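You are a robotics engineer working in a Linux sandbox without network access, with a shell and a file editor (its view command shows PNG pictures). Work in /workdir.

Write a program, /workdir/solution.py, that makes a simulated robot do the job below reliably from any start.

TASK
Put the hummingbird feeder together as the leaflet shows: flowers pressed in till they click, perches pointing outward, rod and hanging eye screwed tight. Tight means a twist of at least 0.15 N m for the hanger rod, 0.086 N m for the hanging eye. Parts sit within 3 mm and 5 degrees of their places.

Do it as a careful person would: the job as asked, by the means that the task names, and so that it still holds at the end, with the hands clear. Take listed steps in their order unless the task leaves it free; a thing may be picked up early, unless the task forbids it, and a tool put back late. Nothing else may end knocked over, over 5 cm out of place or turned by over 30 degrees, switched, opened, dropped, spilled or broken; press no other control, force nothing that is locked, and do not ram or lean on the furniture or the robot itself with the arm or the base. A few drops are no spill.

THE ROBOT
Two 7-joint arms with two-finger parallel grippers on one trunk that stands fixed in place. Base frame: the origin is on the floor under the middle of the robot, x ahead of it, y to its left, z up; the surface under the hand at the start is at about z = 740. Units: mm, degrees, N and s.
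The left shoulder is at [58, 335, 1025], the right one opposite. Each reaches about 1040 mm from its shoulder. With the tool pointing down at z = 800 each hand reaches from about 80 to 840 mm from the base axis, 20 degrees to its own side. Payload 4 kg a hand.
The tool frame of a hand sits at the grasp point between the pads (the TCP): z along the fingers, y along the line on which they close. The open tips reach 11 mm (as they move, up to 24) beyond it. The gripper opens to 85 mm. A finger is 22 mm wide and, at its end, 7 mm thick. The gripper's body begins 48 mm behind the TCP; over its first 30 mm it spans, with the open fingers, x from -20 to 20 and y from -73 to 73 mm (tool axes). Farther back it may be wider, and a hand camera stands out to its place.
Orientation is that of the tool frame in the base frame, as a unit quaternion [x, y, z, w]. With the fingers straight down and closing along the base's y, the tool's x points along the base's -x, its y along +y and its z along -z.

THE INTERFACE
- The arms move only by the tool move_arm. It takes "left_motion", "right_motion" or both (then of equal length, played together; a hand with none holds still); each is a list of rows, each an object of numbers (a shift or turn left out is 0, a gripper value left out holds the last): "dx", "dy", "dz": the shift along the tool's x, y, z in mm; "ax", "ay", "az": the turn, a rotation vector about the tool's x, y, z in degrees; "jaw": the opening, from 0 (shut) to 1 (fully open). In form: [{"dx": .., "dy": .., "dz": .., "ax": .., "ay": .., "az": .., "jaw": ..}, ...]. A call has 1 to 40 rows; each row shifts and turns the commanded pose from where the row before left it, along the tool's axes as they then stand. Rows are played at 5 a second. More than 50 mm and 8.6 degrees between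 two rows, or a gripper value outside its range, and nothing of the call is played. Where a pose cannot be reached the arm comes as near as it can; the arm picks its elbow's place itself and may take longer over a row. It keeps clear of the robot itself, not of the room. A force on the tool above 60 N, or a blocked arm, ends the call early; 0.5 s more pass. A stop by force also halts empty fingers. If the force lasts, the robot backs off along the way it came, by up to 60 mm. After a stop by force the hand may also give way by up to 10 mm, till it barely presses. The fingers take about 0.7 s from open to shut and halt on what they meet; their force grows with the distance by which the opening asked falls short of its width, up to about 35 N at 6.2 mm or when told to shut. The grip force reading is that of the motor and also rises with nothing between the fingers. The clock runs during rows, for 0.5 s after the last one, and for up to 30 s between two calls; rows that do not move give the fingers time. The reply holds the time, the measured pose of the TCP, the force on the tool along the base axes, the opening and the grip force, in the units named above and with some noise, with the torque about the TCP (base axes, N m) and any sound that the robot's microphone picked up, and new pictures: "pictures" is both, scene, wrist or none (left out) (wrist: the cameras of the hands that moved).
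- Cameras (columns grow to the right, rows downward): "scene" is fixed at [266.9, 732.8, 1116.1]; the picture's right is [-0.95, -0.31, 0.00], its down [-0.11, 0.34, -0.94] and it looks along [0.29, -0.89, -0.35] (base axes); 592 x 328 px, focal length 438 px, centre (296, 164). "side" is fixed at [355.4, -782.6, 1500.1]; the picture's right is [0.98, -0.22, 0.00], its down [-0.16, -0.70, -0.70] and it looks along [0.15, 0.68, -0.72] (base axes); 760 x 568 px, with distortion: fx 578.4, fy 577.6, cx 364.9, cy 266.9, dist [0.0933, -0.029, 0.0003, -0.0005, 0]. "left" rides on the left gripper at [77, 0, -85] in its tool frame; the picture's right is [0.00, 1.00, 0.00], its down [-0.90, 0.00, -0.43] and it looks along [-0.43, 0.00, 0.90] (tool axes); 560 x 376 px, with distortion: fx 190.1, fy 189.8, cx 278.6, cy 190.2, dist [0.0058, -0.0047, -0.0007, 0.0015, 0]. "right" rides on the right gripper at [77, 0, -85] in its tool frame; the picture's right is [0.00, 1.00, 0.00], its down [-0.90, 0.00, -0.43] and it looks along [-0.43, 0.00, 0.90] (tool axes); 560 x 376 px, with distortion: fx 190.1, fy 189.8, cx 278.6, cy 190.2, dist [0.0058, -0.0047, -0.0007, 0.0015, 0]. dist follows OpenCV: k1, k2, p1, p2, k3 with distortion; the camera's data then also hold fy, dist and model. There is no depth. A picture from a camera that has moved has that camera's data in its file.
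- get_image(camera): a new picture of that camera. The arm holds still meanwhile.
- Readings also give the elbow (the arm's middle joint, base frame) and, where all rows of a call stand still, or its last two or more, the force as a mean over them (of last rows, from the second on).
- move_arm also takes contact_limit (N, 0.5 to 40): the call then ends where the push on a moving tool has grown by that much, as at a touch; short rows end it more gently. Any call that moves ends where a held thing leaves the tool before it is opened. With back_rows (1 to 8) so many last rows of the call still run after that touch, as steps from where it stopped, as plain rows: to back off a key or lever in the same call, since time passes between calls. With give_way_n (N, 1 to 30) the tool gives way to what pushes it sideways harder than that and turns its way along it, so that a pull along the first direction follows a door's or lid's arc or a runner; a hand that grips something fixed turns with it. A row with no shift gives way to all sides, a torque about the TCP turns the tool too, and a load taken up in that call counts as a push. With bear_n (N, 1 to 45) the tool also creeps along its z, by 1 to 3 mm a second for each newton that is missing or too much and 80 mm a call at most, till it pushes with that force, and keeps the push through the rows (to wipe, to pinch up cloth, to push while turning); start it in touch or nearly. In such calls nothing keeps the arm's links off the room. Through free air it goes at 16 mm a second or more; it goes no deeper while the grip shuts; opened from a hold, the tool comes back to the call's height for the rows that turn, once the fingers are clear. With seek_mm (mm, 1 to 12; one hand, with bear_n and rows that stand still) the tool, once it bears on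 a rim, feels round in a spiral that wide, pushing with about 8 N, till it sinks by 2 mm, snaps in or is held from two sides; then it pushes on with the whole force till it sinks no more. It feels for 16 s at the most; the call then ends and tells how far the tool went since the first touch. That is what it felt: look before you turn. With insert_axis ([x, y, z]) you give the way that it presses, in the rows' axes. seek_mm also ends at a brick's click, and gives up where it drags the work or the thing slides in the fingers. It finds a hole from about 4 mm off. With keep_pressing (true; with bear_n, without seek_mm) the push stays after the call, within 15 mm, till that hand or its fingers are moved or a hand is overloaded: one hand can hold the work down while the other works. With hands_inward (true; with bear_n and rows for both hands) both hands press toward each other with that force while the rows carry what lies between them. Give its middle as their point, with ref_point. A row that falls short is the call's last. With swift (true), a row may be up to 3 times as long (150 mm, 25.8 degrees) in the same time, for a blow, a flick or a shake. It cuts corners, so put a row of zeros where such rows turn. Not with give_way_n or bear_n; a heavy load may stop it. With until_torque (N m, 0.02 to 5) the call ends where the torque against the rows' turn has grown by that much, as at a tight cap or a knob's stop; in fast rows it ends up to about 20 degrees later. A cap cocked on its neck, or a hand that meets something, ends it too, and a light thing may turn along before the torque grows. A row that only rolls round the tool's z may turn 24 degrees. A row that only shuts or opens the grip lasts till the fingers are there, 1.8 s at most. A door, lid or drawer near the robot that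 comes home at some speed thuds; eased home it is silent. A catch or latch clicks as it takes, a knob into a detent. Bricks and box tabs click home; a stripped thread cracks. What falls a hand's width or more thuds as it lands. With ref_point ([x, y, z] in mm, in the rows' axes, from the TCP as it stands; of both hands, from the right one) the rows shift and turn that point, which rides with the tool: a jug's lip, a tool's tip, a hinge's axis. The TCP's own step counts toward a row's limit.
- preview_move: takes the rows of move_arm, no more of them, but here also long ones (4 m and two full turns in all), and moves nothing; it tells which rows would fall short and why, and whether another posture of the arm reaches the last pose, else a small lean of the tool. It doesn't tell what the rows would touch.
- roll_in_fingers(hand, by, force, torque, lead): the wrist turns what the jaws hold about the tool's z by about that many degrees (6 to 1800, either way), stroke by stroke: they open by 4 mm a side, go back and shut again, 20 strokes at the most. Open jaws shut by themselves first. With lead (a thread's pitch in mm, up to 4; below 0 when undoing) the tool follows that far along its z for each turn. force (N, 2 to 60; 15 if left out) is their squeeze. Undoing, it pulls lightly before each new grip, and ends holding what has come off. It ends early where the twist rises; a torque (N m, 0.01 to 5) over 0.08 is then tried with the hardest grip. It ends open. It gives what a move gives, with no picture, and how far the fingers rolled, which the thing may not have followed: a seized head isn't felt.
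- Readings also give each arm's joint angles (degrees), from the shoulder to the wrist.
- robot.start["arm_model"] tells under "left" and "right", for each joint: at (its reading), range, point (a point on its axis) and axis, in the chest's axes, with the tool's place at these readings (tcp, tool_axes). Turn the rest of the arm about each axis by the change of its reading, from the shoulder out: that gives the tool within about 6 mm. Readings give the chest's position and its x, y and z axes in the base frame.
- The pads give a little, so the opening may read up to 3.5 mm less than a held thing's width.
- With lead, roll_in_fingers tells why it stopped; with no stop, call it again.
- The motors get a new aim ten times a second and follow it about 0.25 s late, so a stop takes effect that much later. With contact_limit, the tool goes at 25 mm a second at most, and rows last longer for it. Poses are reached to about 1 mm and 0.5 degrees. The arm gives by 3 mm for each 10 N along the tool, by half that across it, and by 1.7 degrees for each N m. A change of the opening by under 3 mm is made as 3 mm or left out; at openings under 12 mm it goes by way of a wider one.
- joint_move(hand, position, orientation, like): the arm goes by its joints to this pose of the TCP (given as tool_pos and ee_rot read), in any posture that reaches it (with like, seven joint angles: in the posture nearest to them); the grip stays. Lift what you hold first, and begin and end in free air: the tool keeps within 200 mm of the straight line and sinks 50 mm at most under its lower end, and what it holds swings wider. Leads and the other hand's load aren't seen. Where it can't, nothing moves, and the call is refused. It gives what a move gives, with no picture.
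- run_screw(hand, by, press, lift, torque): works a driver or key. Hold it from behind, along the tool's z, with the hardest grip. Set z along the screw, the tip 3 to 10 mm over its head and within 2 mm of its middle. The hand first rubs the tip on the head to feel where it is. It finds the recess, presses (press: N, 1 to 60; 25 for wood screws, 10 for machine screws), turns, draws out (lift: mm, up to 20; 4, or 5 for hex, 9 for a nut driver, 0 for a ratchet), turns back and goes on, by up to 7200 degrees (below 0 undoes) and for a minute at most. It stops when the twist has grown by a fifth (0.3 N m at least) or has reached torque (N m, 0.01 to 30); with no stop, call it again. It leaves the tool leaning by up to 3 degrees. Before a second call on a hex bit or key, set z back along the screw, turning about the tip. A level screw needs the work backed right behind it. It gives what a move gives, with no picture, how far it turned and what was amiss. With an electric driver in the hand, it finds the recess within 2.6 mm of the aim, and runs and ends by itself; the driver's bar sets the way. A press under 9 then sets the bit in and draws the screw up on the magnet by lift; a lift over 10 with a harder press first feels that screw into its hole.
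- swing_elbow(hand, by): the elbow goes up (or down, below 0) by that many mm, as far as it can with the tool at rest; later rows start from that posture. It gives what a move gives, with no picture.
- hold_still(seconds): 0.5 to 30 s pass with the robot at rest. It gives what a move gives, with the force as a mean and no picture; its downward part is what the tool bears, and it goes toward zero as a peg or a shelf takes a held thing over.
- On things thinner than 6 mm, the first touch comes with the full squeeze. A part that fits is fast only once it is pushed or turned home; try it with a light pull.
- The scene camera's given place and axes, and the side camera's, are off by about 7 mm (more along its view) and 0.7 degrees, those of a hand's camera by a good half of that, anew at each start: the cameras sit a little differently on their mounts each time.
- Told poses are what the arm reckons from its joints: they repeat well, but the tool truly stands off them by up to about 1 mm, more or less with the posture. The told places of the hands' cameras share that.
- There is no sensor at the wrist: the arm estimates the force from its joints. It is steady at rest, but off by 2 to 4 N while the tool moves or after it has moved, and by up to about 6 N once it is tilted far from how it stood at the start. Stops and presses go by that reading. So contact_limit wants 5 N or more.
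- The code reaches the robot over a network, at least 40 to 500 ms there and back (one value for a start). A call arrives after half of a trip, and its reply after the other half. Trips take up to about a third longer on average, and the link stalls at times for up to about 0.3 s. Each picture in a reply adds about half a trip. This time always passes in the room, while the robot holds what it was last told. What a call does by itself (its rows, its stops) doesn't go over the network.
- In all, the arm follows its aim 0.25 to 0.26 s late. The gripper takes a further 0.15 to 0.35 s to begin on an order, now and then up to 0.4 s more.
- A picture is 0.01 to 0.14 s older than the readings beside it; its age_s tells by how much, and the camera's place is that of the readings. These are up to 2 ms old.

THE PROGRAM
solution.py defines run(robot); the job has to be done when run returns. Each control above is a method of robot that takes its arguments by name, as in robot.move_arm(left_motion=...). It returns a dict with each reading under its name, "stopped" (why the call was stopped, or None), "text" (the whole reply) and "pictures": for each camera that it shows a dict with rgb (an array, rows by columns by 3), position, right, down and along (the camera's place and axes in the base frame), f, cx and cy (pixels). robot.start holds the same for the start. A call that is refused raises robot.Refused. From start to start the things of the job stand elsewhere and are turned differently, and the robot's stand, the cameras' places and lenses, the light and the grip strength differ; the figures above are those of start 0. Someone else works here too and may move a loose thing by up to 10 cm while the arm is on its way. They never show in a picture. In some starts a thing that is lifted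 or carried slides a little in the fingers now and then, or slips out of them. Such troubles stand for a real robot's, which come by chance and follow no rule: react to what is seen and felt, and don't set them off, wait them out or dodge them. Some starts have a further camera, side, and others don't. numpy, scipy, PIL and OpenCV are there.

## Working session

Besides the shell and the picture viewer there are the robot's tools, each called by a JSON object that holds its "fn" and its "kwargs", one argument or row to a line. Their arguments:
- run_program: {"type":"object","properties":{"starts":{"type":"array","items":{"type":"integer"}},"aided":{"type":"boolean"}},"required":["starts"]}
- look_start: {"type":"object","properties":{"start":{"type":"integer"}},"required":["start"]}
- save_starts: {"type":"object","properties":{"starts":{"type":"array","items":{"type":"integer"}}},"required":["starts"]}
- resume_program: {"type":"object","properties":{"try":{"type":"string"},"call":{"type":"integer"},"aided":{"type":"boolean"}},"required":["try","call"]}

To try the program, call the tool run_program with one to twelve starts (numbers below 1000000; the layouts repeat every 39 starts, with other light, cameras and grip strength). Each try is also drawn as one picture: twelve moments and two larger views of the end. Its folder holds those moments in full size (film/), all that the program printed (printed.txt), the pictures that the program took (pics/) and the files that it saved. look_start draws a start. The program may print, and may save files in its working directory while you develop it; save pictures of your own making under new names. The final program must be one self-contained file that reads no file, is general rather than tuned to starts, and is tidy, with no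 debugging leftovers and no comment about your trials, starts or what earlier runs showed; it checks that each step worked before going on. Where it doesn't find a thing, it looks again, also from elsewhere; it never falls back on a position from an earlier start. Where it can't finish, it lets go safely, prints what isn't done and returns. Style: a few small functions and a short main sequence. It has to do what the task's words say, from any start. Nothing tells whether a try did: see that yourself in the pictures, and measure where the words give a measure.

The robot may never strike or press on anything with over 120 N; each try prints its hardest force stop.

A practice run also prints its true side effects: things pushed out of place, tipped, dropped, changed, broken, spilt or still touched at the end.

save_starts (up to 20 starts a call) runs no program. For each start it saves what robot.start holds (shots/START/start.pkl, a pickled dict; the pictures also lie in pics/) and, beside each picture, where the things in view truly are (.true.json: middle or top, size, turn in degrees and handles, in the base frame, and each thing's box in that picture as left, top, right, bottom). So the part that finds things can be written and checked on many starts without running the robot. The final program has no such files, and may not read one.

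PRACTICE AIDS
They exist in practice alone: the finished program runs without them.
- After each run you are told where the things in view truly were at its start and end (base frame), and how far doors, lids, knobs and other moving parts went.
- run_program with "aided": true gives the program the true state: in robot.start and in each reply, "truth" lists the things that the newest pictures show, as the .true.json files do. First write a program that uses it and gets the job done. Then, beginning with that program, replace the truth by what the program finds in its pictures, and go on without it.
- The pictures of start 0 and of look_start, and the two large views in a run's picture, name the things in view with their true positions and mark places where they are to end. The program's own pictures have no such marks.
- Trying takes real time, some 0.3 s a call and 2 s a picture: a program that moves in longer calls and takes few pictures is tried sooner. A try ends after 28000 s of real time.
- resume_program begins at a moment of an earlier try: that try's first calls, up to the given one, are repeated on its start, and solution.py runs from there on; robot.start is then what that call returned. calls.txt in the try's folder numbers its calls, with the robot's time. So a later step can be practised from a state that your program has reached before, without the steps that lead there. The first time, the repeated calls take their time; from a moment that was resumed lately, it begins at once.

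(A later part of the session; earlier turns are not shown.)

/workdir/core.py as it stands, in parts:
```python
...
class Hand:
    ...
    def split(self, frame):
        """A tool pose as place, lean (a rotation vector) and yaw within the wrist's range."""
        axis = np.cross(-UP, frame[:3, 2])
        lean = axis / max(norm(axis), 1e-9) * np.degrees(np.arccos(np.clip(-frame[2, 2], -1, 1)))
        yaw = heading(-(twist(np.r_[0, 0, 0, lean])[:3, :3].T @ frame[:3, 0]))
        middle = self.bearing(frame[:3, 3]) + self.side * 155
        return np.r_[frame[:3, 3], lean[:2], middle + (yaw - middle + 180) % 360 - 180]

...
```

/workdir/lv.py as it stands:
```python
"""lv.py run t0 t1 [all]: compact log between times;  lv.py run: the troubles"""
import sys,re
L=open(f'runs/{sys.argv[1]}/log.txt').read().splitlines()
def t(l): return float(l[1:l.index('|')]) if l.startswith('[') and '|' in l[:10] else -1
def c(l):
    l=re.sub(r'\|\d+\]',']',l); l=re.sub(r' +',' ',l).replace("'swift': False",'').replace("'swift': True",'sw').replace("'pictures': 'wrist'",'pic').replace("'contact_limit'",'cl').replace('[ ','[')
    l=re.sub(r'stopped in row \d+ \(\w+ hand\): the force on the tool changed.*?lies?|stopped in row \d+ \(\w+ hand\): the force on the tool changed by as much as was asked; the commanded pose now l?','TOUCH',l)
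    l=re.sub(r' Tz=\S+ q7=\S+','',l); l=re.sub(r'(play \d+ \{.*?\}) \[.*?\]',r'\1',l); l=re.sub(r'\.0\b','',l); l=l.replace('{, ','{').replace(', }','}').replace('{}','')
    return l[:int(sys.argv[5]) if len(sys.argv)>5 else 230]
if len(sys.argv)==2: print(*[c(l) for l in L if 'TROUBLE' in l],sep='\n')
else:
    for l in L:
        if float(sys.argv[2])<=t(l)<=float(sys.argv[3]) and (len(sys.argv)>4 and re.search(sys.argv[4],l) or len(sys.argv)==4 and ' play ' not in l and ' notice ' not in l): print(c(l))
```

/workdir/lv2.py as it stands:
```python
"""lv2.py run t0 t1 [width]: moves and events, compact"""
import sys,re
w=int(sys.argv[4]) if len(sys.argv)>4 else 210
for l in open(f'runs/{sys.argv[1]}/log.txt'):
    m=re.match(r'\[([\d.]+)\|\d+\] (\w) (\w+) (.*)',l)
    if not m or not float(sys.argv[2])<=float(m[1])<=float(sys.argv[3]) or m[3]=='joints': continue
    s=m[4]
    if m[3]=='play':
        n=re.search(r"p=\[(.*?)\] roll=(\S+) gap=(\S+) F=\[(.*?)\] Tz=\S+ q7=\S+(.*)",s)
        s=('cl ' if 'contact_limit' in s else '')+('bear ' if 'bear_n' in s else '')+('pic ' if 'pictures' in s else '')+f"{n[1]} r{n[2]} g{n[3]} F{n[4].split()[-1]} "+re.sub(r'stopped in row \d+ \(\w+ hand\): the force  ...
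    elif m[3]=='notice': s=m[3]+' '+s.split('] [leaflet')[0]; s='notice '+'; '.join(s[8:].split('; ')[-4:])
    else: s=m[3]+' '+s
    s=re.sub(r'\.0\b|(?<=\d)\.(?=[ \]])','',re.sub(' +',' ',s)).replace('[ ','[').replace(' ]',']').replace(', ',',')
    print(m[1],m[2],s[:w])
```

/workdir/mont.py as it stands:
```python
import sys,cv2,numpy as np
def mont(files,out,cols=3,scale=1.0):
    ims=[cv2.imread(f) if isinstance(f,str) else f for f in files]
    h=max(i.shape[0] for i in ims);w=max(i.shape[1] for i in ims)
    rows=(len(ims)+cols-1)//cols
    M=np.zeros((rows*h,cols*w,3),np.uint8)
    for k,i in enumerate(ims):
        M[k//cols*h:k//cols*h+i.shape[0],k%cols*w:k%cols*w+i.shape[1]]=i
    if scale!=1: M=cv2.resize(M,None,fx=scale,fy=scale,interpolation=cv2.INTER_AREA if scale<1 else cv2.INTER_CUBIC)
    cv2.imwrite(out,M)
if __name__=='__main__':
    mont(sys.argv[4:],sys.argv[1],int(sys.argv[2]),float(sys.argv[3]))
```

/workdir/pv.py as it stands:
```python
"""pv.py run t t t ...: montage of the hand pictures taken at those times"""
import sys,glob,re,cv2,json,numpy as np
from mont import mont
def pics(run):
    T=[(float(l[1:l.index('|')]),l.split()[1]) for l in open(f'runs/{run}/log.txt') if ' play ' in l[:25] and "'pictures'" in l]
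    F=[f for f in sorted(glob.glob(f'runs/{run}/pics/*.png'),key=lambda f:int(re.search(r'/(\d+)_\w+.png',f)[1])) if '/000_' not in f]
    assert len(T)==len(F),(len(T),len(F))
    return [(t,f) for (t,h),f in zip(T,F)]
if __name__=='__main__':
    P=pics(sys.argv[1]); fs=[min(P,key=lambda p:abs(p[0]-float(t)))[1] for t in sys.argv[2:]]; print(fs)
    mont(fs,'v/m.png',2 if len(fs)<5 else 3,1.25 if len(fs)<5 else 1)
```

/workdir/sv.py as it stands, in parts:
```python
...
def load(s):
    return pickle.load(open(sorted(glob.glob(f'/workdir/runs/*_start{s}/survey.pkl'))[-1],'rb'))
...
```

```bash
cd /workdir; python lv2.py 023_start18 150 345 230
```

```text
150.5 r pic 624.3 -287.7 847.7 r154 g38 F-1.2 
152.2 r pic 660 -347.7 822.5 r148 g38 F0.4 
152.2 r notice perch[658.5 -272.5 740] y148 t0 s0.86; perch[634.6 -440 740] y-15 t0 s0.53; flower[692.3 -328.2 740] y8 t0 s0.75; flower[553.1 -288.9 752.7] y-145 t90 s0.77
152.2 r plan cost 1.6 right flower[692.3 -328.2 740] y8 t0 s0.75 w25.4 hc0 lean 0 roll 152 -> [503 -109 782] t0 seat
155.4 r  693.1 -328 789.5 r152 g38 F-1.9 
157.1 r cl 692.7 -328 774.6 r152 g38 F0 
158.6 r  692.7 -328 774.8 r152 g25.6 F0.1 
162.1 r pic 503 -109.6 843.4 r195 g25.6 F-1.1 TRUTH [([463,-56,792],147,0),([502,-110,819],-67,1),([448,-149,792],87,0)]
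162.1 r refit [0.13 0.7 0 0 0 -0.56] 0.97 [456.47 -102.24] -8.60 TRUE cover [455,-103,783] y81 t0 perch [] 
163.6 r  503.8 -109.1 829.4 r195 g25.6 F-0.2 TRUTH [([463,-56,792],147,0),([502,-110,805],-68,1),([448,-149,792],87,0)]
165.2 r cl 503.8 -109.2 817.8 r195 g25.6 F0.4 TOUCH TRUTH [([462,-56,792],148,0),([502,-110,793],-68,1),([449,-149,792],88,0)]
165.2 r inserted flower 1.20 [0 0 0]
166.5 r  503.8 -109.2 817.8 r195 g38 F-0.2 
168.6 r  503 -109.4 832.2 r195 g38 F-0.6 
170.1 r  503.1 -109.4 832.3 r195 g0 F-0.7 
172.2 r bear 504.8 -109 826.2 r195 g0 F25.8 snap TRUE cover [458,-103,785] y82 t2 perch [] 
173.5 r  501 -109.2 832.1 r195 g0 F-1.5 
173.5 r pressed 0.02 snap
173.5 r plan cost 26.9 right flower[553.1 -288.9 752.7] y-145 t90 s0.77 w25.4 hc4.9 lean 50 roll 273 -> [340 60 740] t0 ground
177.5 r pic 549.1 -159.2 818.5 r282 g38 F1.6 
179.6 r pic 501.9 -214.5 810.8 r281 g38 F2.9 
179.6 r notice perch[634.6 -440 740] y-15 t0 s0.53; perch[659 -272.6 740] y148 t0 s0.92; eye[652 -86.4 751.7] y109 t90 s0.86; flower[552.5 -276.5 746] y-1 t0 s0.76
179.6 r plan cost 4.1 right flower[552.5 -276.5 746] y-1 t0 s0.76 w25.4 hc2.5 lean 0 roll 278 -> [410 -95 782] t0 seat
183.4 r  552.3 -277.1 794.9 r278 g38 F0.4 
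184.9 r cl 552.3 -277.1 785.2 r278 g38 F1 
186.4 r  552.4 -277 785.3 r278 g25.6 F1.2 
189.9 r pic 410.4 -95.2 848.4 r253 g25.6 F0.6 TRUTH [([412,-99,820],-106,50),([462,-56,792],148,0),([450,-150,792],88,0)]
189.9 r refit [0.54 -0.17 0 0 0 0.91] 0.96 [456.98 -102.49] -7.70 TRUE cover [456,-103,783] y82 t0 perch [] 
191.5 r 410.6 -96.3 833 r252 g25.6 F-1.4 TRUTH [([412,-100,804],-105,50),([462,-56,792],148,0),([450,-150,792],88,0)]
192.7 r cl 410.6 -96.6 829 r252 g25.6 F0.9 TOUCH TRUTH [([412,-100,800],-105,50),([463,-56,792],148,0),([450,-149,792],88,0)]
192.7 r inserted flower 7.80 [0 0 0]
194.4 r 412.6 -96.8 833.2 r252 g25.6 F-0.9 TRUTH [([414,-100,805],-105,50),([463,-56,792],148,0),([450,-149,792],88,0)]
195.7 r cl 413.8 -96.7 829.1 r252 g25.6 F1.4 TOUCH TRUTH [([415,-100,800],-105,50),([463,-56,792],148,0),([450,-149,792],88,0)]
195.7 r inserted flower 7.90 [2.2 0 0]
197.4 r 411.7 -94 833.2 r252 g25.6 F-0.8 TRUTH [([413,-98,805],-105,50),([463,-56,792],148,0),([449,-149,792],88,0)]
198.6 r cl 411.7 -94.5 829 r252 g25.6 F-0.1 TOUCH TRUTH [([413,-98,800],-105,50),([463,-56,792],148,0),([450,-149,792],88,0)]
198.6 r inserted flower 7.80 [1.1 1.91 0]
200.3 r 409.4 -94.4 833.3 r252 g25.6 F-0.1 TRUTH [([411,-98,805],-105,50),([463,-56,792],148,0),([450,-149,792],88,0)]
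201.6 r cl 409.7 -94.6 829.1 r252 g25.6 F0.2 TOUCH TRUTH [([411,-98,800],-105,50),([463,-56,792],148,0),([450,-149,792],88,0)]
201.6 r inserted flower 7.90 [-1.1 1.91 0]
203.3 r 408.5 -95.8 833.3 r253 g25.6 F-1 TRUTH [([410,-100,805],-106,51),([463,-56,792],148,0),([450,-149,792],88,0)]
204.6 r cl 408.4 -96.1 829.3 r253 g25.6 F-0.2 TOUCH TRUTH [([410,-100,800],-105,51),([463,-56,792],148,0),([450,-149,792],88,0)]
204.6 r inserted flower 8.10 [-2.2 0 0]
206.3 r 410.3 -98.7 832.8 r252 g25.6 F0.6 TRUTH [([412,-102,804],-105,50),([463,-56,792],148,0),([450,-149,792],88,0)]
207.6 r cl 410.6 -98.7 829 r252 g25.6 F-0.5 TOUCH TRUTH [([412,-102,800],-105,50),([463,-56,792],148,0),([450,-149,792],88,0)]
207.6 r inserted flower 7.80 [-1.1 -1.91 0]
209.3 r 411.4 -98.8 833.4 r251 g25.6 F0.7 TRUTH [([413,-102,805],-105,50),([463,-56,792],148,0),([450,-149,792],88,0)]
210.6 r cl 411.4 -98.2 828.8 r251 g25.6 F0.9 TOUCH TRUTH [([413,-102,800],-104,50),([463,-56,792],148,0),([450,-149,792],88,0)]
210.6 r inserted flower 7.60 [1.1 -1.91 0]
212.3 r 414.4 -94.4 833.4 r252 g25.6 F-1 TRUTH [([416,-98,805],-105,50),([463,-56,792],148,0),([450,-149,792],88,0)]
213.5 r cl 414.2 -94.1 829 r252 g25.6 F1.2 TOUCH TRUTH [([416,-98,800],-105,49),([463,-56,792],148,0),([450,-149,792],88,0)]
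213.5 r inserted flower 7.80 [3.64 2.1 0]
215.2 r 411.6 -92.9 833.7 r252 g25.6 F-0.9 TRUTH [([413,-96,805],-105,49),([463,-56,792],148,0),([450,-149,792],88,0)]
216.4 r cl 411.4 -92.6 829.3 r252 g25.6 F2.7 TOUCH TRUTH [([413,-96,800],-105,50),([463,-56,792],148,0),([450,-149,792],88,0)]
216.4 r inserted flower 8.10 [0 4.2 0]
218.2 r 407.4 -94.5 833.1 r252 g25.6 F-1.5 TRUTH [([409,-98,805],-105,51),([463,-56,792],148,0),([450,-149,792],88,0)]
219.4 r cl 407.3 -94.3 829 r252 g25.6 F1.6 TOUCH TRUTH [([409,-98,801],-105,50),([463,-56,792],148,0),([450,-149,792],88,0)]
219.4 r inserted flower 7.80 [-3.64 2.1 0]
221.1 r 407.6 -98.4 833.4 r252 g25.6 F0.2 TRUTH [([409,-102,805],-105,50),([463,-56,792],148,0),([450,-149,792],88,0)]
222.4 r cl 406.4 -98.3 829.1 r252 g25.6 F1.1 TOUCH TRUTH [([408,-102,800],-105,50),([463,-56,792],148,0),([450,-149,792],88,0)]
222.4 r inserted flower 7.90 [-3.64 -2.1 0]
224.1 r  412.1 -100.8 833.6 r252 g25.6 F1 TRUTH [([414,-104,805],-105,50),([463,-56,792],148,0),([450,-149,792],88,0)]
225.4 r cl 411.3 -100.7 829.2 r252 g25.6 F0 TOUCH TRUTH [([413,-104,800],-105,50),([463,-56,792],148,0),([450,-149,792],88,0)]
225.4 r inserted flower 8.00 [-0 -4.2 0]
227.1 r 414.9 -99.2 832.9 r251 g25.6 F0.6 TRUTH [([416,-102,804],-105,50),([463,-56,792],148,0),([450,-149,792],88,0)]
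228.4 r cl 415.2 -99 828.8 r251 g25.6 F1.5 TOUCH TRUTH [([417,-102,800],-105,50),([463,-56,792],148,0),([450,-149,792],88,0)]
228.4 r inserted flower 7.60 [3.64 -2.1 0]
228.4 r TROUBLE the flower did not go in
231.9 r  552.5 -276.6 795.1 r278 g25.6 F0.8 TRUTH [([550,-280,767],-158,50)]
233.4 r cl 552.6 -276.7 785.2 r278 g25.6 F-0.1 TOUCH TRUTH [([551,-280,756],-158,50)]
234.7 r  552.6 -276.7 785.1 r278 g38 F-0.7 TRUTH [([550,-280,756],-159,50)]
237.5 r pic 366.4 -86.8 940.2 r233 g85.2 F0.5 
240.3 r pic 435.7 -52.9 940 r331 g85.2 F-0.5 
240.3 r find feeder cover[457.2 -102.7 769] y-8 t0 s0.88 cover[457 -102.5 769] y-8 t0 s1.00
240.3 r notice perch[634.6 -440 740] y-15 t0 s0.53; perch[659 -272.6 740] y148 t0 s0.92; eye[652 -86.4 751.7] y109 t90 s0.86; flower[552.5 -276.5 746] y-1 t0 s1.00
240.3 r plan cost 5.3 right flower[552.5 -276.5 746] y-1 t0 s1.00 w25.4 hc2.5 lean 0 roll 318 -> [411 -96 782] t0 seat
243.7 r pic 525.4 -201.4 853.3 r327 g37.6 F0 
245.4 r pic 578.1 -247.5 827.9 r321 g37.6 F1.3 
245.4 r notice perch[634.6 -440 740] y-15 t0 s0.53; perch[659.1 -272.2 740] y149 t0 s0.87; eye[652.6 -85.3 751.7] y109 t90 s0.81; flower[560.2 -268.3 748.4] y-43 t50 s0.66
245.4 r plan cost 12.2 right flower[560.2 -268.3 748.4] y-43 t50 s0.66 w25.4 hc3.8 lean 30 roll 304 -> [411 -96 782] t0 seat
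249.9 r  545.9 -283.1 801.8 r304 g37.6 F0.7 
251.8 r cl 546.4 -283 781.1 r304 g37.6 F0.6 
253.3 r  546.5 -283 781.3 r304 g26.4 F0.6 
258.5 r pic 402.2 -88.9 845.6 r268 g26.4 F2.1 TRUTH [([414,-96,826],-110,94),([463,-56,792],148,0)]
258.5 r refit [0.06 0.25 0 0 0 0.02] 0.99 [457.25 -102.47] -8.15 TRUE cover [456,-103,783] y82 t0 perch [] 
260.0 r 401.3 -88.2 830.3 r268 g26.4 F1.9 TRUTH [([414,-96,811],-110,94),([463,-56,792],148,0),([450,-149,792],88,0)]
261.4 r cl 401.6 -87.8 824.9 r268 g26.4 F2.8 TOUCH TRUTH [([414,-95,805],-109,93),([463,-56,792],148,0),([450,-149,792],88,0)]
261.4 r inserted flower 6.36 [0 0 0]
263.1 r 403.2 -88.8 830.1 r268 g26.4 F2.4 TRUTH [([416,-96,811],-110,94),([463,-56,792],148,0),([450,-149,792],88,0)]
264.4 r cl 403 -87.8 824.2 r268 g26.4 F1.2 TOUCH TRUTH [([416,-95,805],-107,92),([463,-56,792],148,0),([449,-149,792],87,0)]
264.4 r inserted flower 5.66 [2.2 0 0]
266.1 r 402.6 -86.9 830.8 r268 g26.4 F1.7 TRUTH [([415,-94,811],-106,92),([463,-56,792],148,0),([449,-149,792],87,0)]
267.4 r cl 402.6 -86.8 824.5 r268 g26.4 F2.4 TOUCH TRUTH [([415,-94,805],-103,91),([463,-56,792],148,0),([449,-149,792],87,0)]
267.4 r inserted flower 5.96 [1.1 1.91 0]
269.1 r 400.5 -86.4 830.6 r268 g26.4 F2.5 TRUTH [([413,-94,811],-103,91),([463,-56,792],148,0),([449,-149,792],87,0)]
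270.5 r cl 399.2 -86.6 824.8 r269 g26.4 F1.8 TOUCH TRUTH [([412,-94,805],-102,90),([463,-56,792],148,0),([449,-149,792],87,0)]
270.5 r inserted flower 6.26 [-1.1 1.91 0]
272.2 r 400.2 -88.4 830.3 r268 g26.4 F1.7 TRUTH [([412,-96,810],-102,90),([463,-56,792],148,0),([450,-149,792],87,0)]
273.5 r cl 399.8 -87.9 824.8 r268 g26.4 F2.4 TOUCH TRUTH [([412,-95,805],-101,90),([463,-56,792],148,0),([450,-149,792],87,0)]
273.5 r inserted flower 6.26 [-2.2 0 0]
275.2 r 400.1 -90.4 830.9 r268 g26.4 F-0.9 TRUTH [([413,-98,811],-102,91),([463,-56,792],148,0),([450,-149,792],87,0)]
276.5 r cl 399.8 -89.4 824.5 r268 g26.4 F3.6 TOUCH TRUTH [([412,-97,805],-101,90),([463,-56,792],148,0),([450,-149,792],87,0)]
276.5 r inserted flower 5.96 [-1.1 -1.91 0]
278.2 r 402.8 -91.7 830.4 r268 g26.4 F0.9 TRUTH [([415,-99,811],-100,90),([463,-56,792],148,0),([450,-149,792],87,0)]
279.6 r cl 402.9 -90.6 824 r268 g26.4 F3 TOUCH TRUTH [([415,-98,804],-100,90),([463,-56,792],148,0),([449,-149,792],87,0)]
279.6 r inserted flower 5.46 [1.1 -1.91 0]
280.9 r 402.9 -90.6 824 r268 g38.8 F2.1 
283.3 r 410.1 -96.9 831.7 r268 g38.8 F0 
284.8 r 410.5 -96.9 833.4 r268 g10.4 F3.4 
286.9 r bear 410.7 -96.4 833.1 r268 g10.4 F26.1 TRUE cover [456,-103,783] y83 t0 perch [] 
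288.2 r 410.3 -95.8 834.4 r268 g10.4 F-0.6 
288.2 r pressed 6.92 
290.3 r bear 410.9 -94.9 832.9 r268 g10.4 F36.6 TRUE cover [457,-103,783] y82 t0 perch [] 
291.6 r 409.9 -96.4 835.4 r268 g10.4 F-1.5 
291.6 r pressed 6.72 
291.6 r TROUBLE a flower did not click
291.6 r TROUBLE a flower did not click
292.9 r 409.9 -96.8 835.4 r268 g22.8 F-0.4 
295.1 r pic 360.1 -94 939.8 r222 g85.2 F0.6 
298.0 r pic 422.5 -48.3 940.4 r322 g85.2 F-1.7 
298.0 r find feeder cover[457.7 -103 769] y-7 t0 s0.84 cover[457.3 -102.5 769] y-8 t0 s1.00
298.0 r notice perch[634.6 -440 740] y-15 t0 s0.53; perch[659.1 -272.2 740] y149 t0 s0.87; eye[652.6 -85.3 751.7] y109 t90 s0.81; flower[413.6 -94.4 783.5] y171 t0 s0.54
298.0 r plan cost 3.3 right flower[413.6 -94.4 783.5] y171 t0 s0.54 w25.4 hc0 lean 0 roll 253 -> [411 -97 782] t0 seat
301.2 r pic 427.7 -15.9 890.6 r260 g37.6 F-0.2 
302.9 r pic 383.4 -70.2 866.1 r258 g37.6 F0.9 
302.9 r notice perch[621.8 -542.7 740] y34 t0 s0.82; perch[634.6 -440 740] y-15 t0 s0.53; perch[659.1 -272.2 740] y149 t0 s0.87; eye[652.6 -85.3 751.7] y109 t90 s0.81
302.9 r plan None
307.1 r  379 -480.1 989.4 r258 g37.6 F1.2 
309.6 l pic 589.4 118.8 920.4 r30 g85.2 F0.4 
312.1 l pic 589.7 119.6 919.7 r125 g85.2 F1.5 
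314.9 l pic 589.2 119.3 919.7 r220 g85.2 F1.6 
317.8 l pic 589 120.3 919.8 r315 g85.2 F0.2 
320.7 l pic 720.1 399.8 930.6 r200 g85.2 F0.5 
323.4 l pic 379.8 480.2 990 r120 g85.2 F1 
324.5 l 380.1 480.2 990 r120 g85.2 F0.9 
329.3 r pic 590 -120.1 920 r30 g85.2 F1.5 
331.8 r pic 590 -120 920.2 r125 g85.2 F0 
334.5 r pic 589.6 -120 919.8 r220 g85.2 F0.2 
337.4 r pic 589.8 -119.9 919.8 r315 g85.2 F1 
340.3 r pic 720.1 -400.5 929.4 r200 g85.2 F0.6 
343.0 r pic 379.9 -480 990.3 r120 g85.2 F1 
343.0 r find feeder cover[457 -103.4 769] y-7 t0 s0.80 cover[457.7 -103 769] y-7 t0 s1.00
343.0 r notice perch[501.6 -478.9 740] y-117 t0 s0.74; washer[661 351 740] y-4 t0 s0.89; rod[586.9 352.3 740] y7 t0 s0.81; eye[652.1 -86.7 751.7] y110 t90 s0.75
343.0 r plan None
343.0 r TROUBLE found no way to take the flower
```

```bash
cd /workdir; python pv.py 023_start18 177.5 179.6 189.9 243.7 245.4 302.9; ls runs/023_start18 | head; head -c 2500 runs/023_start18/printed.txt
```

```text
['runs/023_start18/pics/087_right.png', 'runs/023_start18/pics/088_right.png', 'runs/023_start18/pics/093_right.png', 'runs/023_start18/pics/129_right.png', 'runs/023_start18/pics/130_right.png', 'runs/023_start18/pics/164_right.png']
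calls.txt
film
film.png
log.txt
pics
printed.txt
solution.py
Trying again: the flower did not go in.
Trying again: a flower did not click.
Trying again: found no way to take the flower.
Trying again: found no way to take the flower.
Trying again: found no way to take the flower.
Trying again: found no way to take the flower.
Not done: found no way to take the flower. Parts left: flower, perch, perch, perch, perch, washer, rod, moat, eye
```

View /workdir/v/m.png

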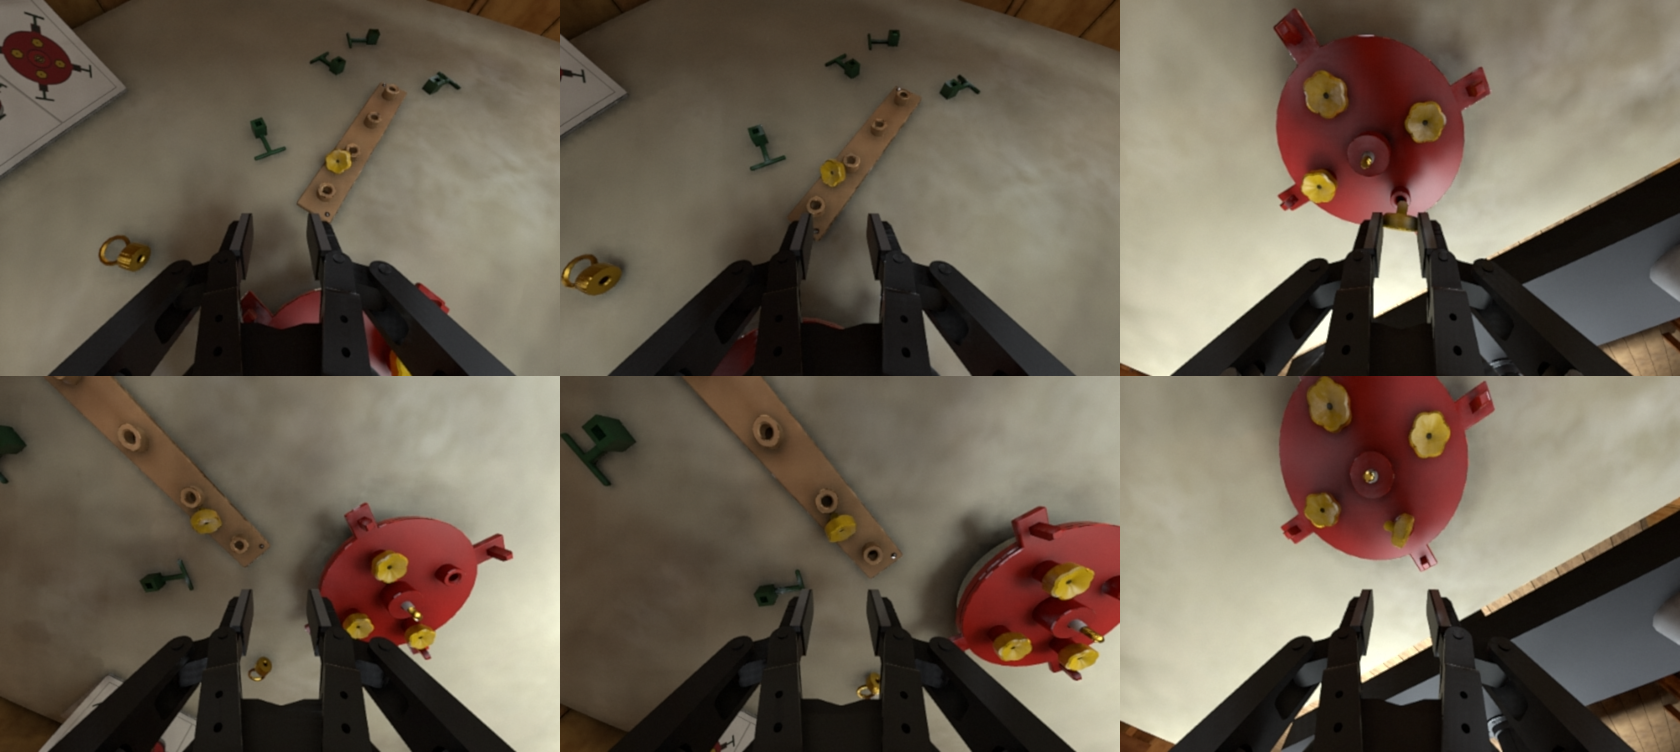

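```bash
cd /workdir; python - <<'E'
import json,glob,re
for s in sorted(glob.glob('shots/*'),key=lambda s:int(s.split('/')[1])):
    T={}
    for f in glob.glob(s+'/pics/*.true.json'):
        j=json.load(open(f))
        j=j if isinstance(j,list) else j.get('things',j)
        for t in j: T[t['name']+str(t['centre'])]=t
    print(s.split('/')[1],[(t['name'].split()[-1] if not t['name'].split()[-1].isdigit() else t['name'],t['centre'][2],t.get('tilt')) for t in T.values() if t.get('tilt',0)>5])
E
grep -n "notice" runs/023_start18/log.txt | head -1 | cut -c1-900; python lv.py 023_start18 0 150
```

```text
0 [('eye', 752.0, 90)]
1 [('eye', 752.0, 90)]
2 [('eye', 752.0, 90)]
3 [('eye', 752.0, 90)]
4 [('eye', 752.0, 90)]
5 [('eye', 752.0, 90)]
6 [('eye', 752.0, 90)]
7 [('eye', 752.0, 90)]
8 [('eye', 752.0, 90)]
9 [('eye', 752.0, 90)]
10 [('eye', 752.0, 90)]
11 [('eye', 752.0, 90)]
12 [('eye', 752.0, 90)]
13 [('eye', 752.0, 90)]
14 [('eye', 752.0, 90)]
15 [('eye', 752.0, 90)]
16 [('eye', 752.0, 90)]
17 [('eye', 752.0, 90)]
18 [('flower', 756.0, 50), ('eye', 752.0, 90)]
19 [('eye', 752.0, 90)]
20 [('eye', 752.0, 90)]
21 [('eye', 752.0, 90)]
22 [('eye', 752.0, 90)]
23 [('eye', 752.0, 90)]
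24 [('eye', 748.0, 108)]
25 [('eye', 752.0, 90)]
26 [('eye', 752.0, 90)]
27 [('eye', 752.0, 90)]
28 [('eye', 752.0, 90)]
29 [('eye', 752.0, 90)]
30 [('eye', 752.0, 90)]
31 [('eye', 752.0, 90)]
32 [('eye', 752.0, 90)]
33 [('eye', 752.0, 90)]
34 [('eye', 752.0, 90)]
35 [('eye', 752.0, 90)]
36 [('eye', 752.0, 90)]
37 [('eye', 752.0, 90)]
38 [('flower', 748.0, 50), ('eye', 752.0, 90)]
31:[34.8|181] r notice [cover[671.6 166.2 739.5] y31 t0 s1.01; moat[743.  342.4 740. ] y0 t0 s0.93; bowl[ 456.2 -104.8  740. ] y1 t0 s0.99; perch[ 659.3 -272.3  740. ] y148 t0 s0.94; perch[ 634.9 -439.5  740. ] y-16 t0 s0.70; perch[ 501.9 -479.1  740. ] y-117 t0 s0.73; perch[ 622.8 -541.9  740. ] y34 t0 s0.70; washer[661.1 350.9 740. ] y4 t0 s0.87; flower[ 636.3 -334.5  740. ] y-0 t0 s0.89; flower[ 692.2 -328.1  740. ] y3 t0 s0.86; flower[ 569.  -473.9  740. ] y4 t0 s0.93; flower[ 552.6 -276.2  746. ] y-2 t0 s0.81; eye[652.5 -86.  751.7] y109 t90 s0.79; rod[586.7 352.7 740. ] y8 t0 s0.85] [leaflet[867.5 -13.6 740. ] y-0 t0 s1.00; rack[ 546.6 -331.   740. ] y90 t0 s0.78]
[0] r joints [-4.30; 18.60; -42.20; 81.30; 12.50; 84.60; 142.50] [189.20; -346.90; 1425.10]
[0] l joints [8.20; 16.50; -23.40; 85.60; 6.60; 79.30; 148.00] [176.00; 318.90; 1428.90]
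[4.1] l joints [10.20; 35.20; -23.30; 84.70; 14.70; 63.00; 153.60] [297.90; 293.20; 1369.80]
[6.7] l joints [53.10; 39.40; 49.50; 86.40; -31.10; 68.70; 96.60] [229.10; 118.10; 1346.90]
[9.4] l joints [63.40; 52.90; 78.60; 86.90; -51.90; 82.80; 17.30] [220.80; 31.00; 1273.70]
[12.3] l joints [64.80; 64.20; 95.30; 87.10; -64.30; 95.90; -69.90] [234.00; -10.00; 1201.90]
[15] l joints [5.30; 43.50; 25.10; 66.90; -21.10; 63.90; -6.40] [351.00; 308.90; 1328.20]
[17.8] l joints [-50.00; 11.80; -29.60; 106.00; 6.60; 63.60; 68.70] [109.10; 397.90; 1437.00]
[2.4] r joints [-42.10; 11.00; -19.50; 106.00; 4.00; 63.90; 150.60] [114.00; -387.20; 1437.90]
[21.2] r joints [3.50; 38.00; -35.90; 84.40; 23.40; 65.20; 146.50] [315.90; -320.90; 1358.80]
[23.8] r joints [46.20; 36.00; 36.30; 86.10; -22.50; 65.40; 89.60] [238.20; -153.80; 1362.80]
[26.4] r joints [62.50; 50.40; 74.40; 87.10; -48.90; 80.00; 15.20] [220.00; -43.90; 1288.10]
[29.3] r joints [64.80; 61.90; 92.30; 87.30; -62.30; 93.20; -71.00] [230.00; 3.00; 1216.90]
[32] r joints [3.70; 42.90; 21.50; 67.30; -18.10; 62.80; -8.10] [348.00; -317.10; 1331.90]
[18.9] l mount [3.21 -0.15 1.72 -0.4 0.11 0.02]
[34.8] r mount [-0.97 -1.27 -3.07 -0.3 0.07 -0.27]
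[34.8] r site [456.16 -104.83 740. ] 131.48 [460. -90. 740.] 139.69
[34.8] r plan cost 5.1 left cover[671.6 166.2 739.5] y31 t0 s1.01 w32 hc1.5 lean 0 roll 92 -> [456. -105. 769.] t0 seat
[34.8] r joints [-49.00; 11.60; -28.30; 106.00; 6.20; 63.70; 69.10] [109.10; -395.90; 1438.10]
[18.9] l joints [-50.00; 11.90; -29.60; 106.00; 6.60; 63.60; 68.60] [109.10; 397.90; 1437.00]
[68] l joints [-9.50; 44.50; -37.40; 68.20; 26.10; 75.30; 77.40] [347.00; 385.00; 1327.90]
[69.8] l plan cost 3.4 left cover[671.5 165.9 739.5] y31 t0 s1.01 w32 hc1.5 lean 0 roll 92 -> [456. -105. 769.] t0 seat
[69.8] l joints [-3.10; 55.00; -34.60; 49.60; 28.10; 81.80; 80.70] [402.00; 354.90; 1268.90]
[75.4] l joints [1.60; 63.00; -32.70; 60.10; 32.10; 65.00; 71.20] [432.90; 326.20; 1219.00]
[78.9] l refit [-0.69 2. 0. 0. 0. -0. ] 0.89 [455.43 -102.85] 1.18 TRUE cover [379, 50, 849] y81 t0 perch [] 
[78.9] l joints [9.30; 36.70; -48.10; 104.30; 33.10; 54.10; 71.70] [306.10; 297.00; 1365.00]
[85.5] l inserted cover -0.10 [0. 0. 0.]
[86.8] l plan cost 2.6 right flower[569. -473.9 740. ] y4 t0 s0.93 w25.4 hc0 lean 0 roll 91 -> [448. -149. 782.] t0 seat
[86.8] l joints [28.70; 57.40; -40.10; 72.10; 37.40; 63.50; 71.70] [371.90; 167.00; 1254.90]
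[65.8] r joints [-48.90; 11.60; -28.20; 106.00; 6.20; 63.70; 69.00] [109.10; -395.90; 1438.10]
[93.3] r joints [-38.10; 37.00; -26.90; 99.40; 21.40; 48.80; 74.80] [254.00; -489.90; 1363.00]
[95] r plan cost 1.4 right flower[568.4 -474.2 740. ] y4 t0 s0.91 w25.4 hc0 lean 0 roll 91 -> [448. -149. 782.] t0 seat
[95] r joints [-34.60; 46.10; -25.20; 85.80; 22.70; 53.20; 76.20] [305.00; -506.10; 1318.10]
[101.8] r joints [-29.30; 50.10; -23.10; 87.90; 24.40; 46.90; 70.90] [336.90; -491.90; 1297.00]
[105.6] r refit [-0.32 -0.4 0. 0. 0. 0.32] 0.95 [455.06 -103.19] -8.61 TRUE cover [455, -104, 783] y81 t0 perch [] 
[108.6] r inserted flower 1.20 [0. 0. 0.]
[110.1] r joints [2.90; 38.60; -32.50; 107.20; 29.80; 42.90; 59.00] [320.00; -323.10; 1356.10]
[117.2] r pressed -0.18 snap
[117.2] r plan cost 2.6 right flower[636.3 -334.5 740. ] y-0 t0 s0.89 w25.4 hc0 lean 0 roll 150 -> [462. -57. 782.] t0 seat
[117.2] r joints [1.60; 37.20; -34.20; 105.90; 27.80; 45.90; 61.00] [312.00; -329.00; 1362.00]
[121] r joints [-3.40; 39.60; -12.10; 89.70; 9.80; 51.60; 17.20] [326.00; -351.10; 1350.00]
[122.7] r plan cost 1.4 right flower[635.3 -334.2 740. ] y-0 t0 s0.75 w25.4 hc0 lean 0 roll 151 -> [462. -57. 782.] t0 seat
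[122.7] r joints [-9.50; 45.20; -11.80; 83.30; 10.30; 52.50; 24.20] [353.00; -384.90; 1322.00]
[131.6] r joints [-6.30; 52.80; -10.70; 77.10; 10.80; 51.00; 22.30] [391.90; -372.00; 1280.10]
[135.5] r refit [1.13 0.45 0. 0. 0. 0.57] 0.94 [456.25 -102.92] -8.04 TRUE cover [455, -103, 783] y82 t0 perch [] 
[138.6] r inserted flower 1.50 [0. 0. 0.]
[139.9] r joints [22.10; 41.00; -18.60; 95.80; 16.70; 45.80; 13.60] [316.10; -232.00; 1344.10]
[146.9] r pressed 0.22 snap
[146.9] r plan cost 3 right flower[692.6 -328.2 740. ] y1 t0 s0.86 w25.4 hc0 lean 0 roll 150 -> [503. -109. 782.] t0 seat
[146.9] r joints [21.40; 39.70; -19.40; 94.80; 15.80; 48.50; 14.60] [310.80; -238.10; 1349.90]
[91.5] l joints [-53.10; 12.40; -33.20; 105.70; 7.50; 64.30; 88.40] [107.00; 404.00; 1436.00]
```

```bash
cd /workdir; python lv2.py 023_start1 150 260 200 | grep -v "TOUCH\|inserted" ; echo; python lv2.py 023_start20 200 330 200 | grep -v "TOUCH\|inserted" | cut -c1-170 | head -60
```

```text
151.4 r  643.8 -430.3 789.1 r84 g38 F-1.1 
153.0 r cl 643.4 -430.5 774.8 r84 g38 F0 
154.4 r  643.4 -430.5 774.9 r84 g25.6 F0.1 
158.3 r pic 435.3 -156.8 844 r38 g25.6 F0.5 TRUTH [([403,-216,792],-115,0),([376,-126,792],101,0),([435,-157,819],9,1)]
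158.3 r refit [-0.61 0.51 0 0 0 -0.08] 1.00 [389.32 -170.83] 106.39 TRUE cover [390,-171,783] y16 t0 perch [] 
159.7 r  434.6 -157.2 829.3 r38 g25.6 F-0.4 TRUTH [([403,-216,792],-115,0),([376,-126,792],101,0),([435,-157,804],9,1)]
162.4 r  434.9 -157.3 818.3 r38 g37.2 F-0.3 
164.4 r  434.3 -157.4 832.2 r39 g37.2 F0.2 
165.8 r  434.3 -157.3 832.2 r38 g0 F-0.2 
167.8 r bear 435.6 -156.9 825.5 r38 g0 F24.7 snap TRUE cover [391,-170,784] y17 t1 perch [] 
169.1 r  432.9 -158.1 834.8 r38 g0 F-0.2 
169.1 r pressed -0.68 snap
169.1 r plan cost 5.6 right flower[748.5 -502.9 740] y-3 t0 s0.84 w25.4 hc0 lean 0 roll 39 -> [344 -184 782] t0 seat
173.0 r pic 716.8 -576.8 847.2 r32 g38 F0.1 
174.5 r pic 746.4 -526.2 823.5 r37 g38 F0.3 
174.5 r notice eye[728.3 -90.8 751.7] y123 t90 s0.78; washer[425.6 -224.4 752.9] y56 t90 s0.47; perch[391.2 -341.4 740] y107 t0 s0.88; flower[748.5 -502.6 740] y1 t0 s0.87
174.5 r plan cost 3.6 right flower[748.5 -502.6 740] y1 t0 s0.87 w25.4 hc0 lean 0 roll 35 -> [344 -184 782] t0 seat
176.7 r  748.7 -502.9 788.9 r35 g38 F1.5 
178.3 r cl 748.8 -502.4 774.1 r35 g38 F0.8 
179.7 r  748.8 -502.4 774.2 r35 g0 F0.9 
179.7 r TROUBLE the fingers missed the flower
180.9 r  748.9 -502.4 774.2 r35 g12 F1 
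183.0 r pic 719.6 -514.9 940.5 r24 g85.2 F0.2 
185.7 r pic 710.7 -535.5 940 r121 g85.2 F0.8 
185.7 r find feeder cover[389.3 -170.8 769] y106 t0 s0.00 cover[389.3 -170.8 769] y106 t0 s1.00
185.7 r notice eye[728.3 -90.8 751.7] y123 t90 s0.78; washer[425.6 -224.4 752.9] y56 t90 s0.47; perch[391.2 -341.4 740] y107 t0 s0.88; flower[740.9 -578.3 759.8] y-3 t180 s0.79
185.7 r plan cost 35.5 right flower[740.9 -578.3 759.8] y-3 t180 s0.79 w25.4 hc6.4 lean 60 roll 125 -> [335 69 753] t90 ground
194.8 r pic 621.4 -541.1 779.3 r121 g37.6 F2.2 
196.4 r pic 662.6 -602.1 779.5 r119 g37.6 F1.4 
196.4 r notice eye[728.3 -90.8 751.7] y123 t90 s0.78; washer[425.6 -224.4 752.9] y56 t90 s0.47; perch[391.2 -341.4 740] y107 t0 s0.88; flower[741.9 -578.2 759.8] y-2 t180 s0.86
196.4 r plan cost 35 right flower[741.9 -578.2 759.8] y-2 t180 s0.86 w25.4 hc6.4 lean 60 roll 123 -> [335 69 753] t90 ground
202.8 r  725.3 -584.3 786.8 r123 g37.6 F0.5 
204.8 r cl 725.4 -584 762.4 r123 g37.6 F2.2 
206.2 r  725.4 -584 762.6 r123 g26 F2.2 
216.0 r 333.6 70.8 779.9 r129 g26 F0.4 TRUTH [([340,60,764],-150,90)]
217.5 r cl 333.9 70.8 769.2 r129 g26 F1.4 TRUTH [([340,60,753],-150,90)]
218.7 r 333.7 71 769.2 r130 g38.4 F1 TRUTH [([343,62,753],-150,90)]
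218.7 r plan cost 12.7 right flower[335 68.6 752.7] y30 t90 s1.00 w25.4 hc2.5 lean 60 roll 78 -> [344 -184 782] t0 seat
222.0 r pic 452 5.5 778.9 r72 g38.4 F0.4 
224.0 r pic 380.7 -11.2 809.6 r71 g38.4 F-1.5 
224.0 r notice perch[391.2 -341.4 740] y107 t0 s0.88; perch[569.9 103.1 740] y169 t0 s0.82; washer[461.6 150.3 740] y5 t0 s0.88; flower[338.1 72 752.7] y27 t90 s0.84
224.0 r plan cost 13.2 right flower[338.1 72 752.7] y27 t90 s0.84 w25.4 hc2.5 lean 60 roll 80 -> [344 -184 782] t0 seat
227.3 r 355.3 39.9 792.3 r80 g38.4 F-0.2 
229.5 r cl 354.8 40.1 764.6 r80 g38.4 F-1.6 
230.9 r 354.7 40 764.8 r80 g25.2 F-1.1 
236.4 r pic 353.9 -177.3 847.9 r174 g25.2 F0.5 TRUTH [([403,-215,792],-115,0),([376,-125,792],102,0),([344,-184,823],111,2)]
236.4 r refit [0.24 -1 0 0 0 0.42] 0.81 [390.22 -170.32] 106.81 TRUE cover [390,-170,783] y17 t0 perch [] 
237.8 r  354.4 -176.6 829.8 r174 g25.2 F0.2 TRUTH [([403,-215,792],-115,0),([376,-125,792],102,0),([345,-184,805],112,2)]
240.5 r  355.2 -177.4 818.3 r174 g36.8 F-0.2 
242.8 r  344.9 -183.6 831.7 r174 g36.8 F0.5 
244.2 r  344.9 -183.6 831.8 r174 g0 F0.5 
246.3 r bear 345.3 -183.3 825.2 r174 g0 F25.4 snap TRUE cover [390,-171,783] y17 t0 perch [] 
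247.5 r  345.1 -184.2 837.8 r173 g0 F0.6 
247.5 r pressed -0.98 snap
247.5 r plan cost 8.6 right perch[544.1 -73.3 740] y-61 t0 s0.83 w16 hc0 lean 0 roll 269 -> [473 -145 780] t0 seat
252.0 r pic 459.2 -65.9 874.4 r274 g27.9 F0.3 
253.6 r pic 520.1 -31.1 849.7 r274 g27.9 F-0.1 
253.6 r notice perch[569.9 103.1 740] y169 t0 s0.82; washer[461.6 150.3 740] y5 t0 s0.88; moat[634.7 -54.4 740] y5 t0 s0.95; perch[544.2 -73.4 740] y-61 t0 s0.81
253.6 r plan cost 7.8 right perch[544.2 -73.4 740] y-61 t0 s0.81 w16 hc0 lean 0 roll 269 -> [415 -253 780] t0 seat
257.2 r 543.8 -73.8 785.2 r269 g27.9 F-2 
259.0 r cl 544 -73.4 767.5 r269 g27.9 F0.6 

201.6 l pic 590.4 119.6 919.6 r220 g84.7 F-0.1 
204.5 l pic 590.5 119.8 919.9 r315 g84.7 F-0.5 
207.4 l pic 720.8 400.1 929.5 r200 g84.7 F-0.3 
210.1 l pic 380.4 479.3 990.9 r120 g84.7 F-1.4 
211.5 l 380.2 480.4 990.7 r120 g84.7 F-1.3 
214.3 r pic 591.1 -120 918.8 r30 g85.1 F0.3 
216.8 r pic 590.4 -120.1 919.7 r125 g85.1 F-0.3 
219.4 r pic 590.3 -120.3 919.8 r220 g85.1 F0.3 
222.3 r pic 590.1 -120.1 919.6 r315 g85.1 F0.7 
225.3 r pic 719.9 -400.7 930.9 r200 g85.1 F-0.4 
227.9 r pic 379.8 -479.2 990.4 r120 g85.1 F-0.6 
227.9 r find feeder cover[343 94.6 769] y0 t0 s0.85 cover[342.3 95 769] y0 t0 s1.00
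227.9 r notice washer[800.4 283.3 740] y5 t0 s0.88; rod[652.7 357.1 740] y-12 t0 s0.90; eye[577.8 -228.2 751.7] y119 t90 s0.75; flower[411.7 -182.3 742.4] y9 t50 s0.75
227.9 r plan cost 7.1 right flower[411.7 -182.3 742.4] y9 t50 s0.75 w25.4 hc1 lean 40 roll 71 -> [342 142 782] t0 seat
241.1 r pic 357.3 -291.2 799.2 r57 g37.2 F0.1 
242.8 r pic 424.7 -265 782.8 r64 g37.2 F1.3 
242.8 r notice perch[317.1 -77.7 740] y5 t0 s0.81; washer[367.6 10.1 740] y4 t0 s0.71; eye[579.9 -227.3 751.7] y118 t90 s0.84; flower[414.5 -194.5 740] y-7 t0 s0.81
242.8 r plan cost 2.2 right flower[414.5 -194.5 740] y-7 t0 s0.81 w25.4 hc0 lean 0 roll 69 -> [342 142 782] t0 seat
247.4 r  414.4 -194.4 789 r69 g37.2 F0.2 
249.1 r cl 414.3 -194.2 774.6 r69 g37.2 F0.4 
250.4 r  414.4 -194.2 774.7 r69 g26.4 F0.5 
254.3 r pic 341.7 142.1 843.3 r119 g26.4 F-0.2 TRUTH [([342,146,817],27,51),([295,95,792],25,0),([389,95,792],127,0)]
254.3 r refit [-0.91 1.29 0 0 0 -0.16] 1.00 [342.06 95.92] 0.14 TRUE cover [342,95,783] y0 t0 perch [] 
255.9 r 340.8 143.4 827.9 r120 g26.4 F2.1 TRUTH [([341,147,802],27,50),([295,95,792],25,0),([389,95,792],127,0)]
258.9 r 343.3 142.6 828.8 r120 g26.4 F0.3 TRUTH [([344,147,803],26,51),([295,95,792],25,0),([389,95,792],127,0)]
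261.5 r 343 146.7 832.2 r119 g9.9 F13.6 TRUTH [([345,152,804],-47,87),([295,100,796],24,4),([389,98,795],126,4)]
264.0 r 342.6 145.4 832.9 r120 g9.9 F8.2 TRUTH [([345,151,804],-45,87),([295,96,792],24,0),([389,94,792],126,0)]
266.6 r 340.8 146 832.6 r120 g9.9 F5.8 TRUTH [([343,152,804],-48,88),([294,96,792],24,0),([388,94,792],126,0)]
269.1 r 339.7 144 832.6 r120 g9.9 F4.5 TRUTH [([342,150,804],-47,87),([294,95,792],25,0),([388,94,792],127,0)]
271.5 r 340.8 142.2 832.9 r119 g9.9 F7.3 TRUTH [([343,148,805],-45,87),([295,95,792],25,0),([389,94,792],127,0)]
274.2 r 343 145.9 832.3 r119 g9.9 F7.9 TRUTH [([345,151,804],-46,87),([295,100,796],24,4),([389,98,794],126,4)]
276.7 r 343.1 147.7 832.2 r120 g9.9 F6.2 TRUTH [([345,153,804],-46,87),([294,99,794],23,2),([388,95,794],125,2)]
279.3 r 339.3 146.3 832.6 r120 g9.9 F6.1 TRUTH [([341,152,804],-47,87),([294,95,792],25,0),([388,95,792],127,0)]
281.8 r 337.3 143.1 832.5 r120 g9.9 F4.9 TRUTH [([339,149,805],-47,87),([294,94,792],26,0),([388,96,792],128,0)]
284.3 r 339.5 141.2 832.6 r120 g9.9 F6.4 TRUTH [([342,147,805],-48,87),([294,96,792],24,0),([388,94,792],126,0)]
286.7 r 343.4 141.5 832.6 r119 g9.9 F7.2 TRUTH [([345,147,804],-44,87),([295,98,792],22,0),([388,93,792],124,0)]
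288.0 r TROUBLE the flower did not go in
291.7 r  413.1 -195.4 784.7 r69 g9.9 F0.4 TRUTH [([413,-190,757],-31,87)]
294.3 r  413.1 -194.8 780.5 r69 g21.6 F1.4 TRUTH [([413,-190,753],-46,90)]
297.1 r pic 384.4 172.3 939.7 r23 g85.1 F0.3 
299.9 r pic 365.1 99 939.9 r121 g85.1 F-0.4 
299.9 r find feeder cover[341 96.7 769] y-4 t0 s0.88 cover[342.1 95.9 769] y0 t0 s1.00
299.9 r notice perch[317.1 -77.7 740] y5 t0 s0.81; washer[367.6 10.1 740] y4 t0 s0.71; eye[579.9 -227.3 751.7] y118 t90 s0.84; flower[414.5 -194.5 740] y43 t0 s1.00
299.9 r plan cost 3.4 right flower[414.5 -194.5 740] y43 t0 s1.00 w25.4 hc0 lean 0 roll 119 -> [344 144 782] t0 seat
303.0 r pic 340.3 -225.3 846.5 r118 g37.2 F1.8 
304.6 r pic 409.9 -232.9 821.5 r113 g37.2 F-0.1 
304.6 r notice perch[317.1 -77.7 740] y5 t0 s0.81; washer[367.6 10.1 740] y4 t0 s0.71; eye[578.8 -227.6 751.7] y118 t90 s0.87; flower[421 -182.2 752.7] y-47 t90 s0.83
304.6 r plan cost 21 left flower[421 -182.2 752.7] y-47 t90 s0.83 w25.4 hc1 lean 31 roll 118 -> [500 -40 740] t0 ground
308.4 r  379.8 -479.4 990 r113 g37.2 F1.3 
312.0 l pic 342.2 -136.4 843 r122 g37.2 F-1.6 
313.7 l pic 402 -180.3 833.7 r117 g37.2 F-0.6 
313.7 l notice rod[652.7 357.1 740] y-12 t0 s0.90; perch[318 -79.7 740] y5 t0 s0.89; flower[421.3 -183.2 752.7] y-46 t90 s0.89; eye[579.3 -228 751.7] y116 t90 s0.83
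313.7 l plan cost 18 left flower[421.3 -183.2 752.7] y-46 t90 s0.89 w25.4 hc1 lean 31 roll 119 -> [480 -40 740] t0 ground
317.4 l  399.9 -198.9 799.7 r119 g37.2 F-0.2 
319.6 l cl 399.4 -198.5 770.5 r119 g37.2 F-0.2 
321.0 l  399.4 -198.6 770.8 r119 g26 F0.5 
325.5 l 482.9 -22.2 776.5 r92 g26 F-1.9 TRUTH [([480,-40,760],55,0)]
327.1 l cl 483.2 -22.2 766.1 r91 g26 F1.4 TRUTH [([480,-40,750],55,0)]
328.4 l 483 -22.2 765 r91 g38.5 F-1.9 TRUTH [([480,-40,750],55,0)]
328.4 l plan cost 1.4 left flower[480 -40 740] y-10 t0 s1.00 w25.4 hc0 lean 0 roll 92 -> [344 144 782] t0 seat
```

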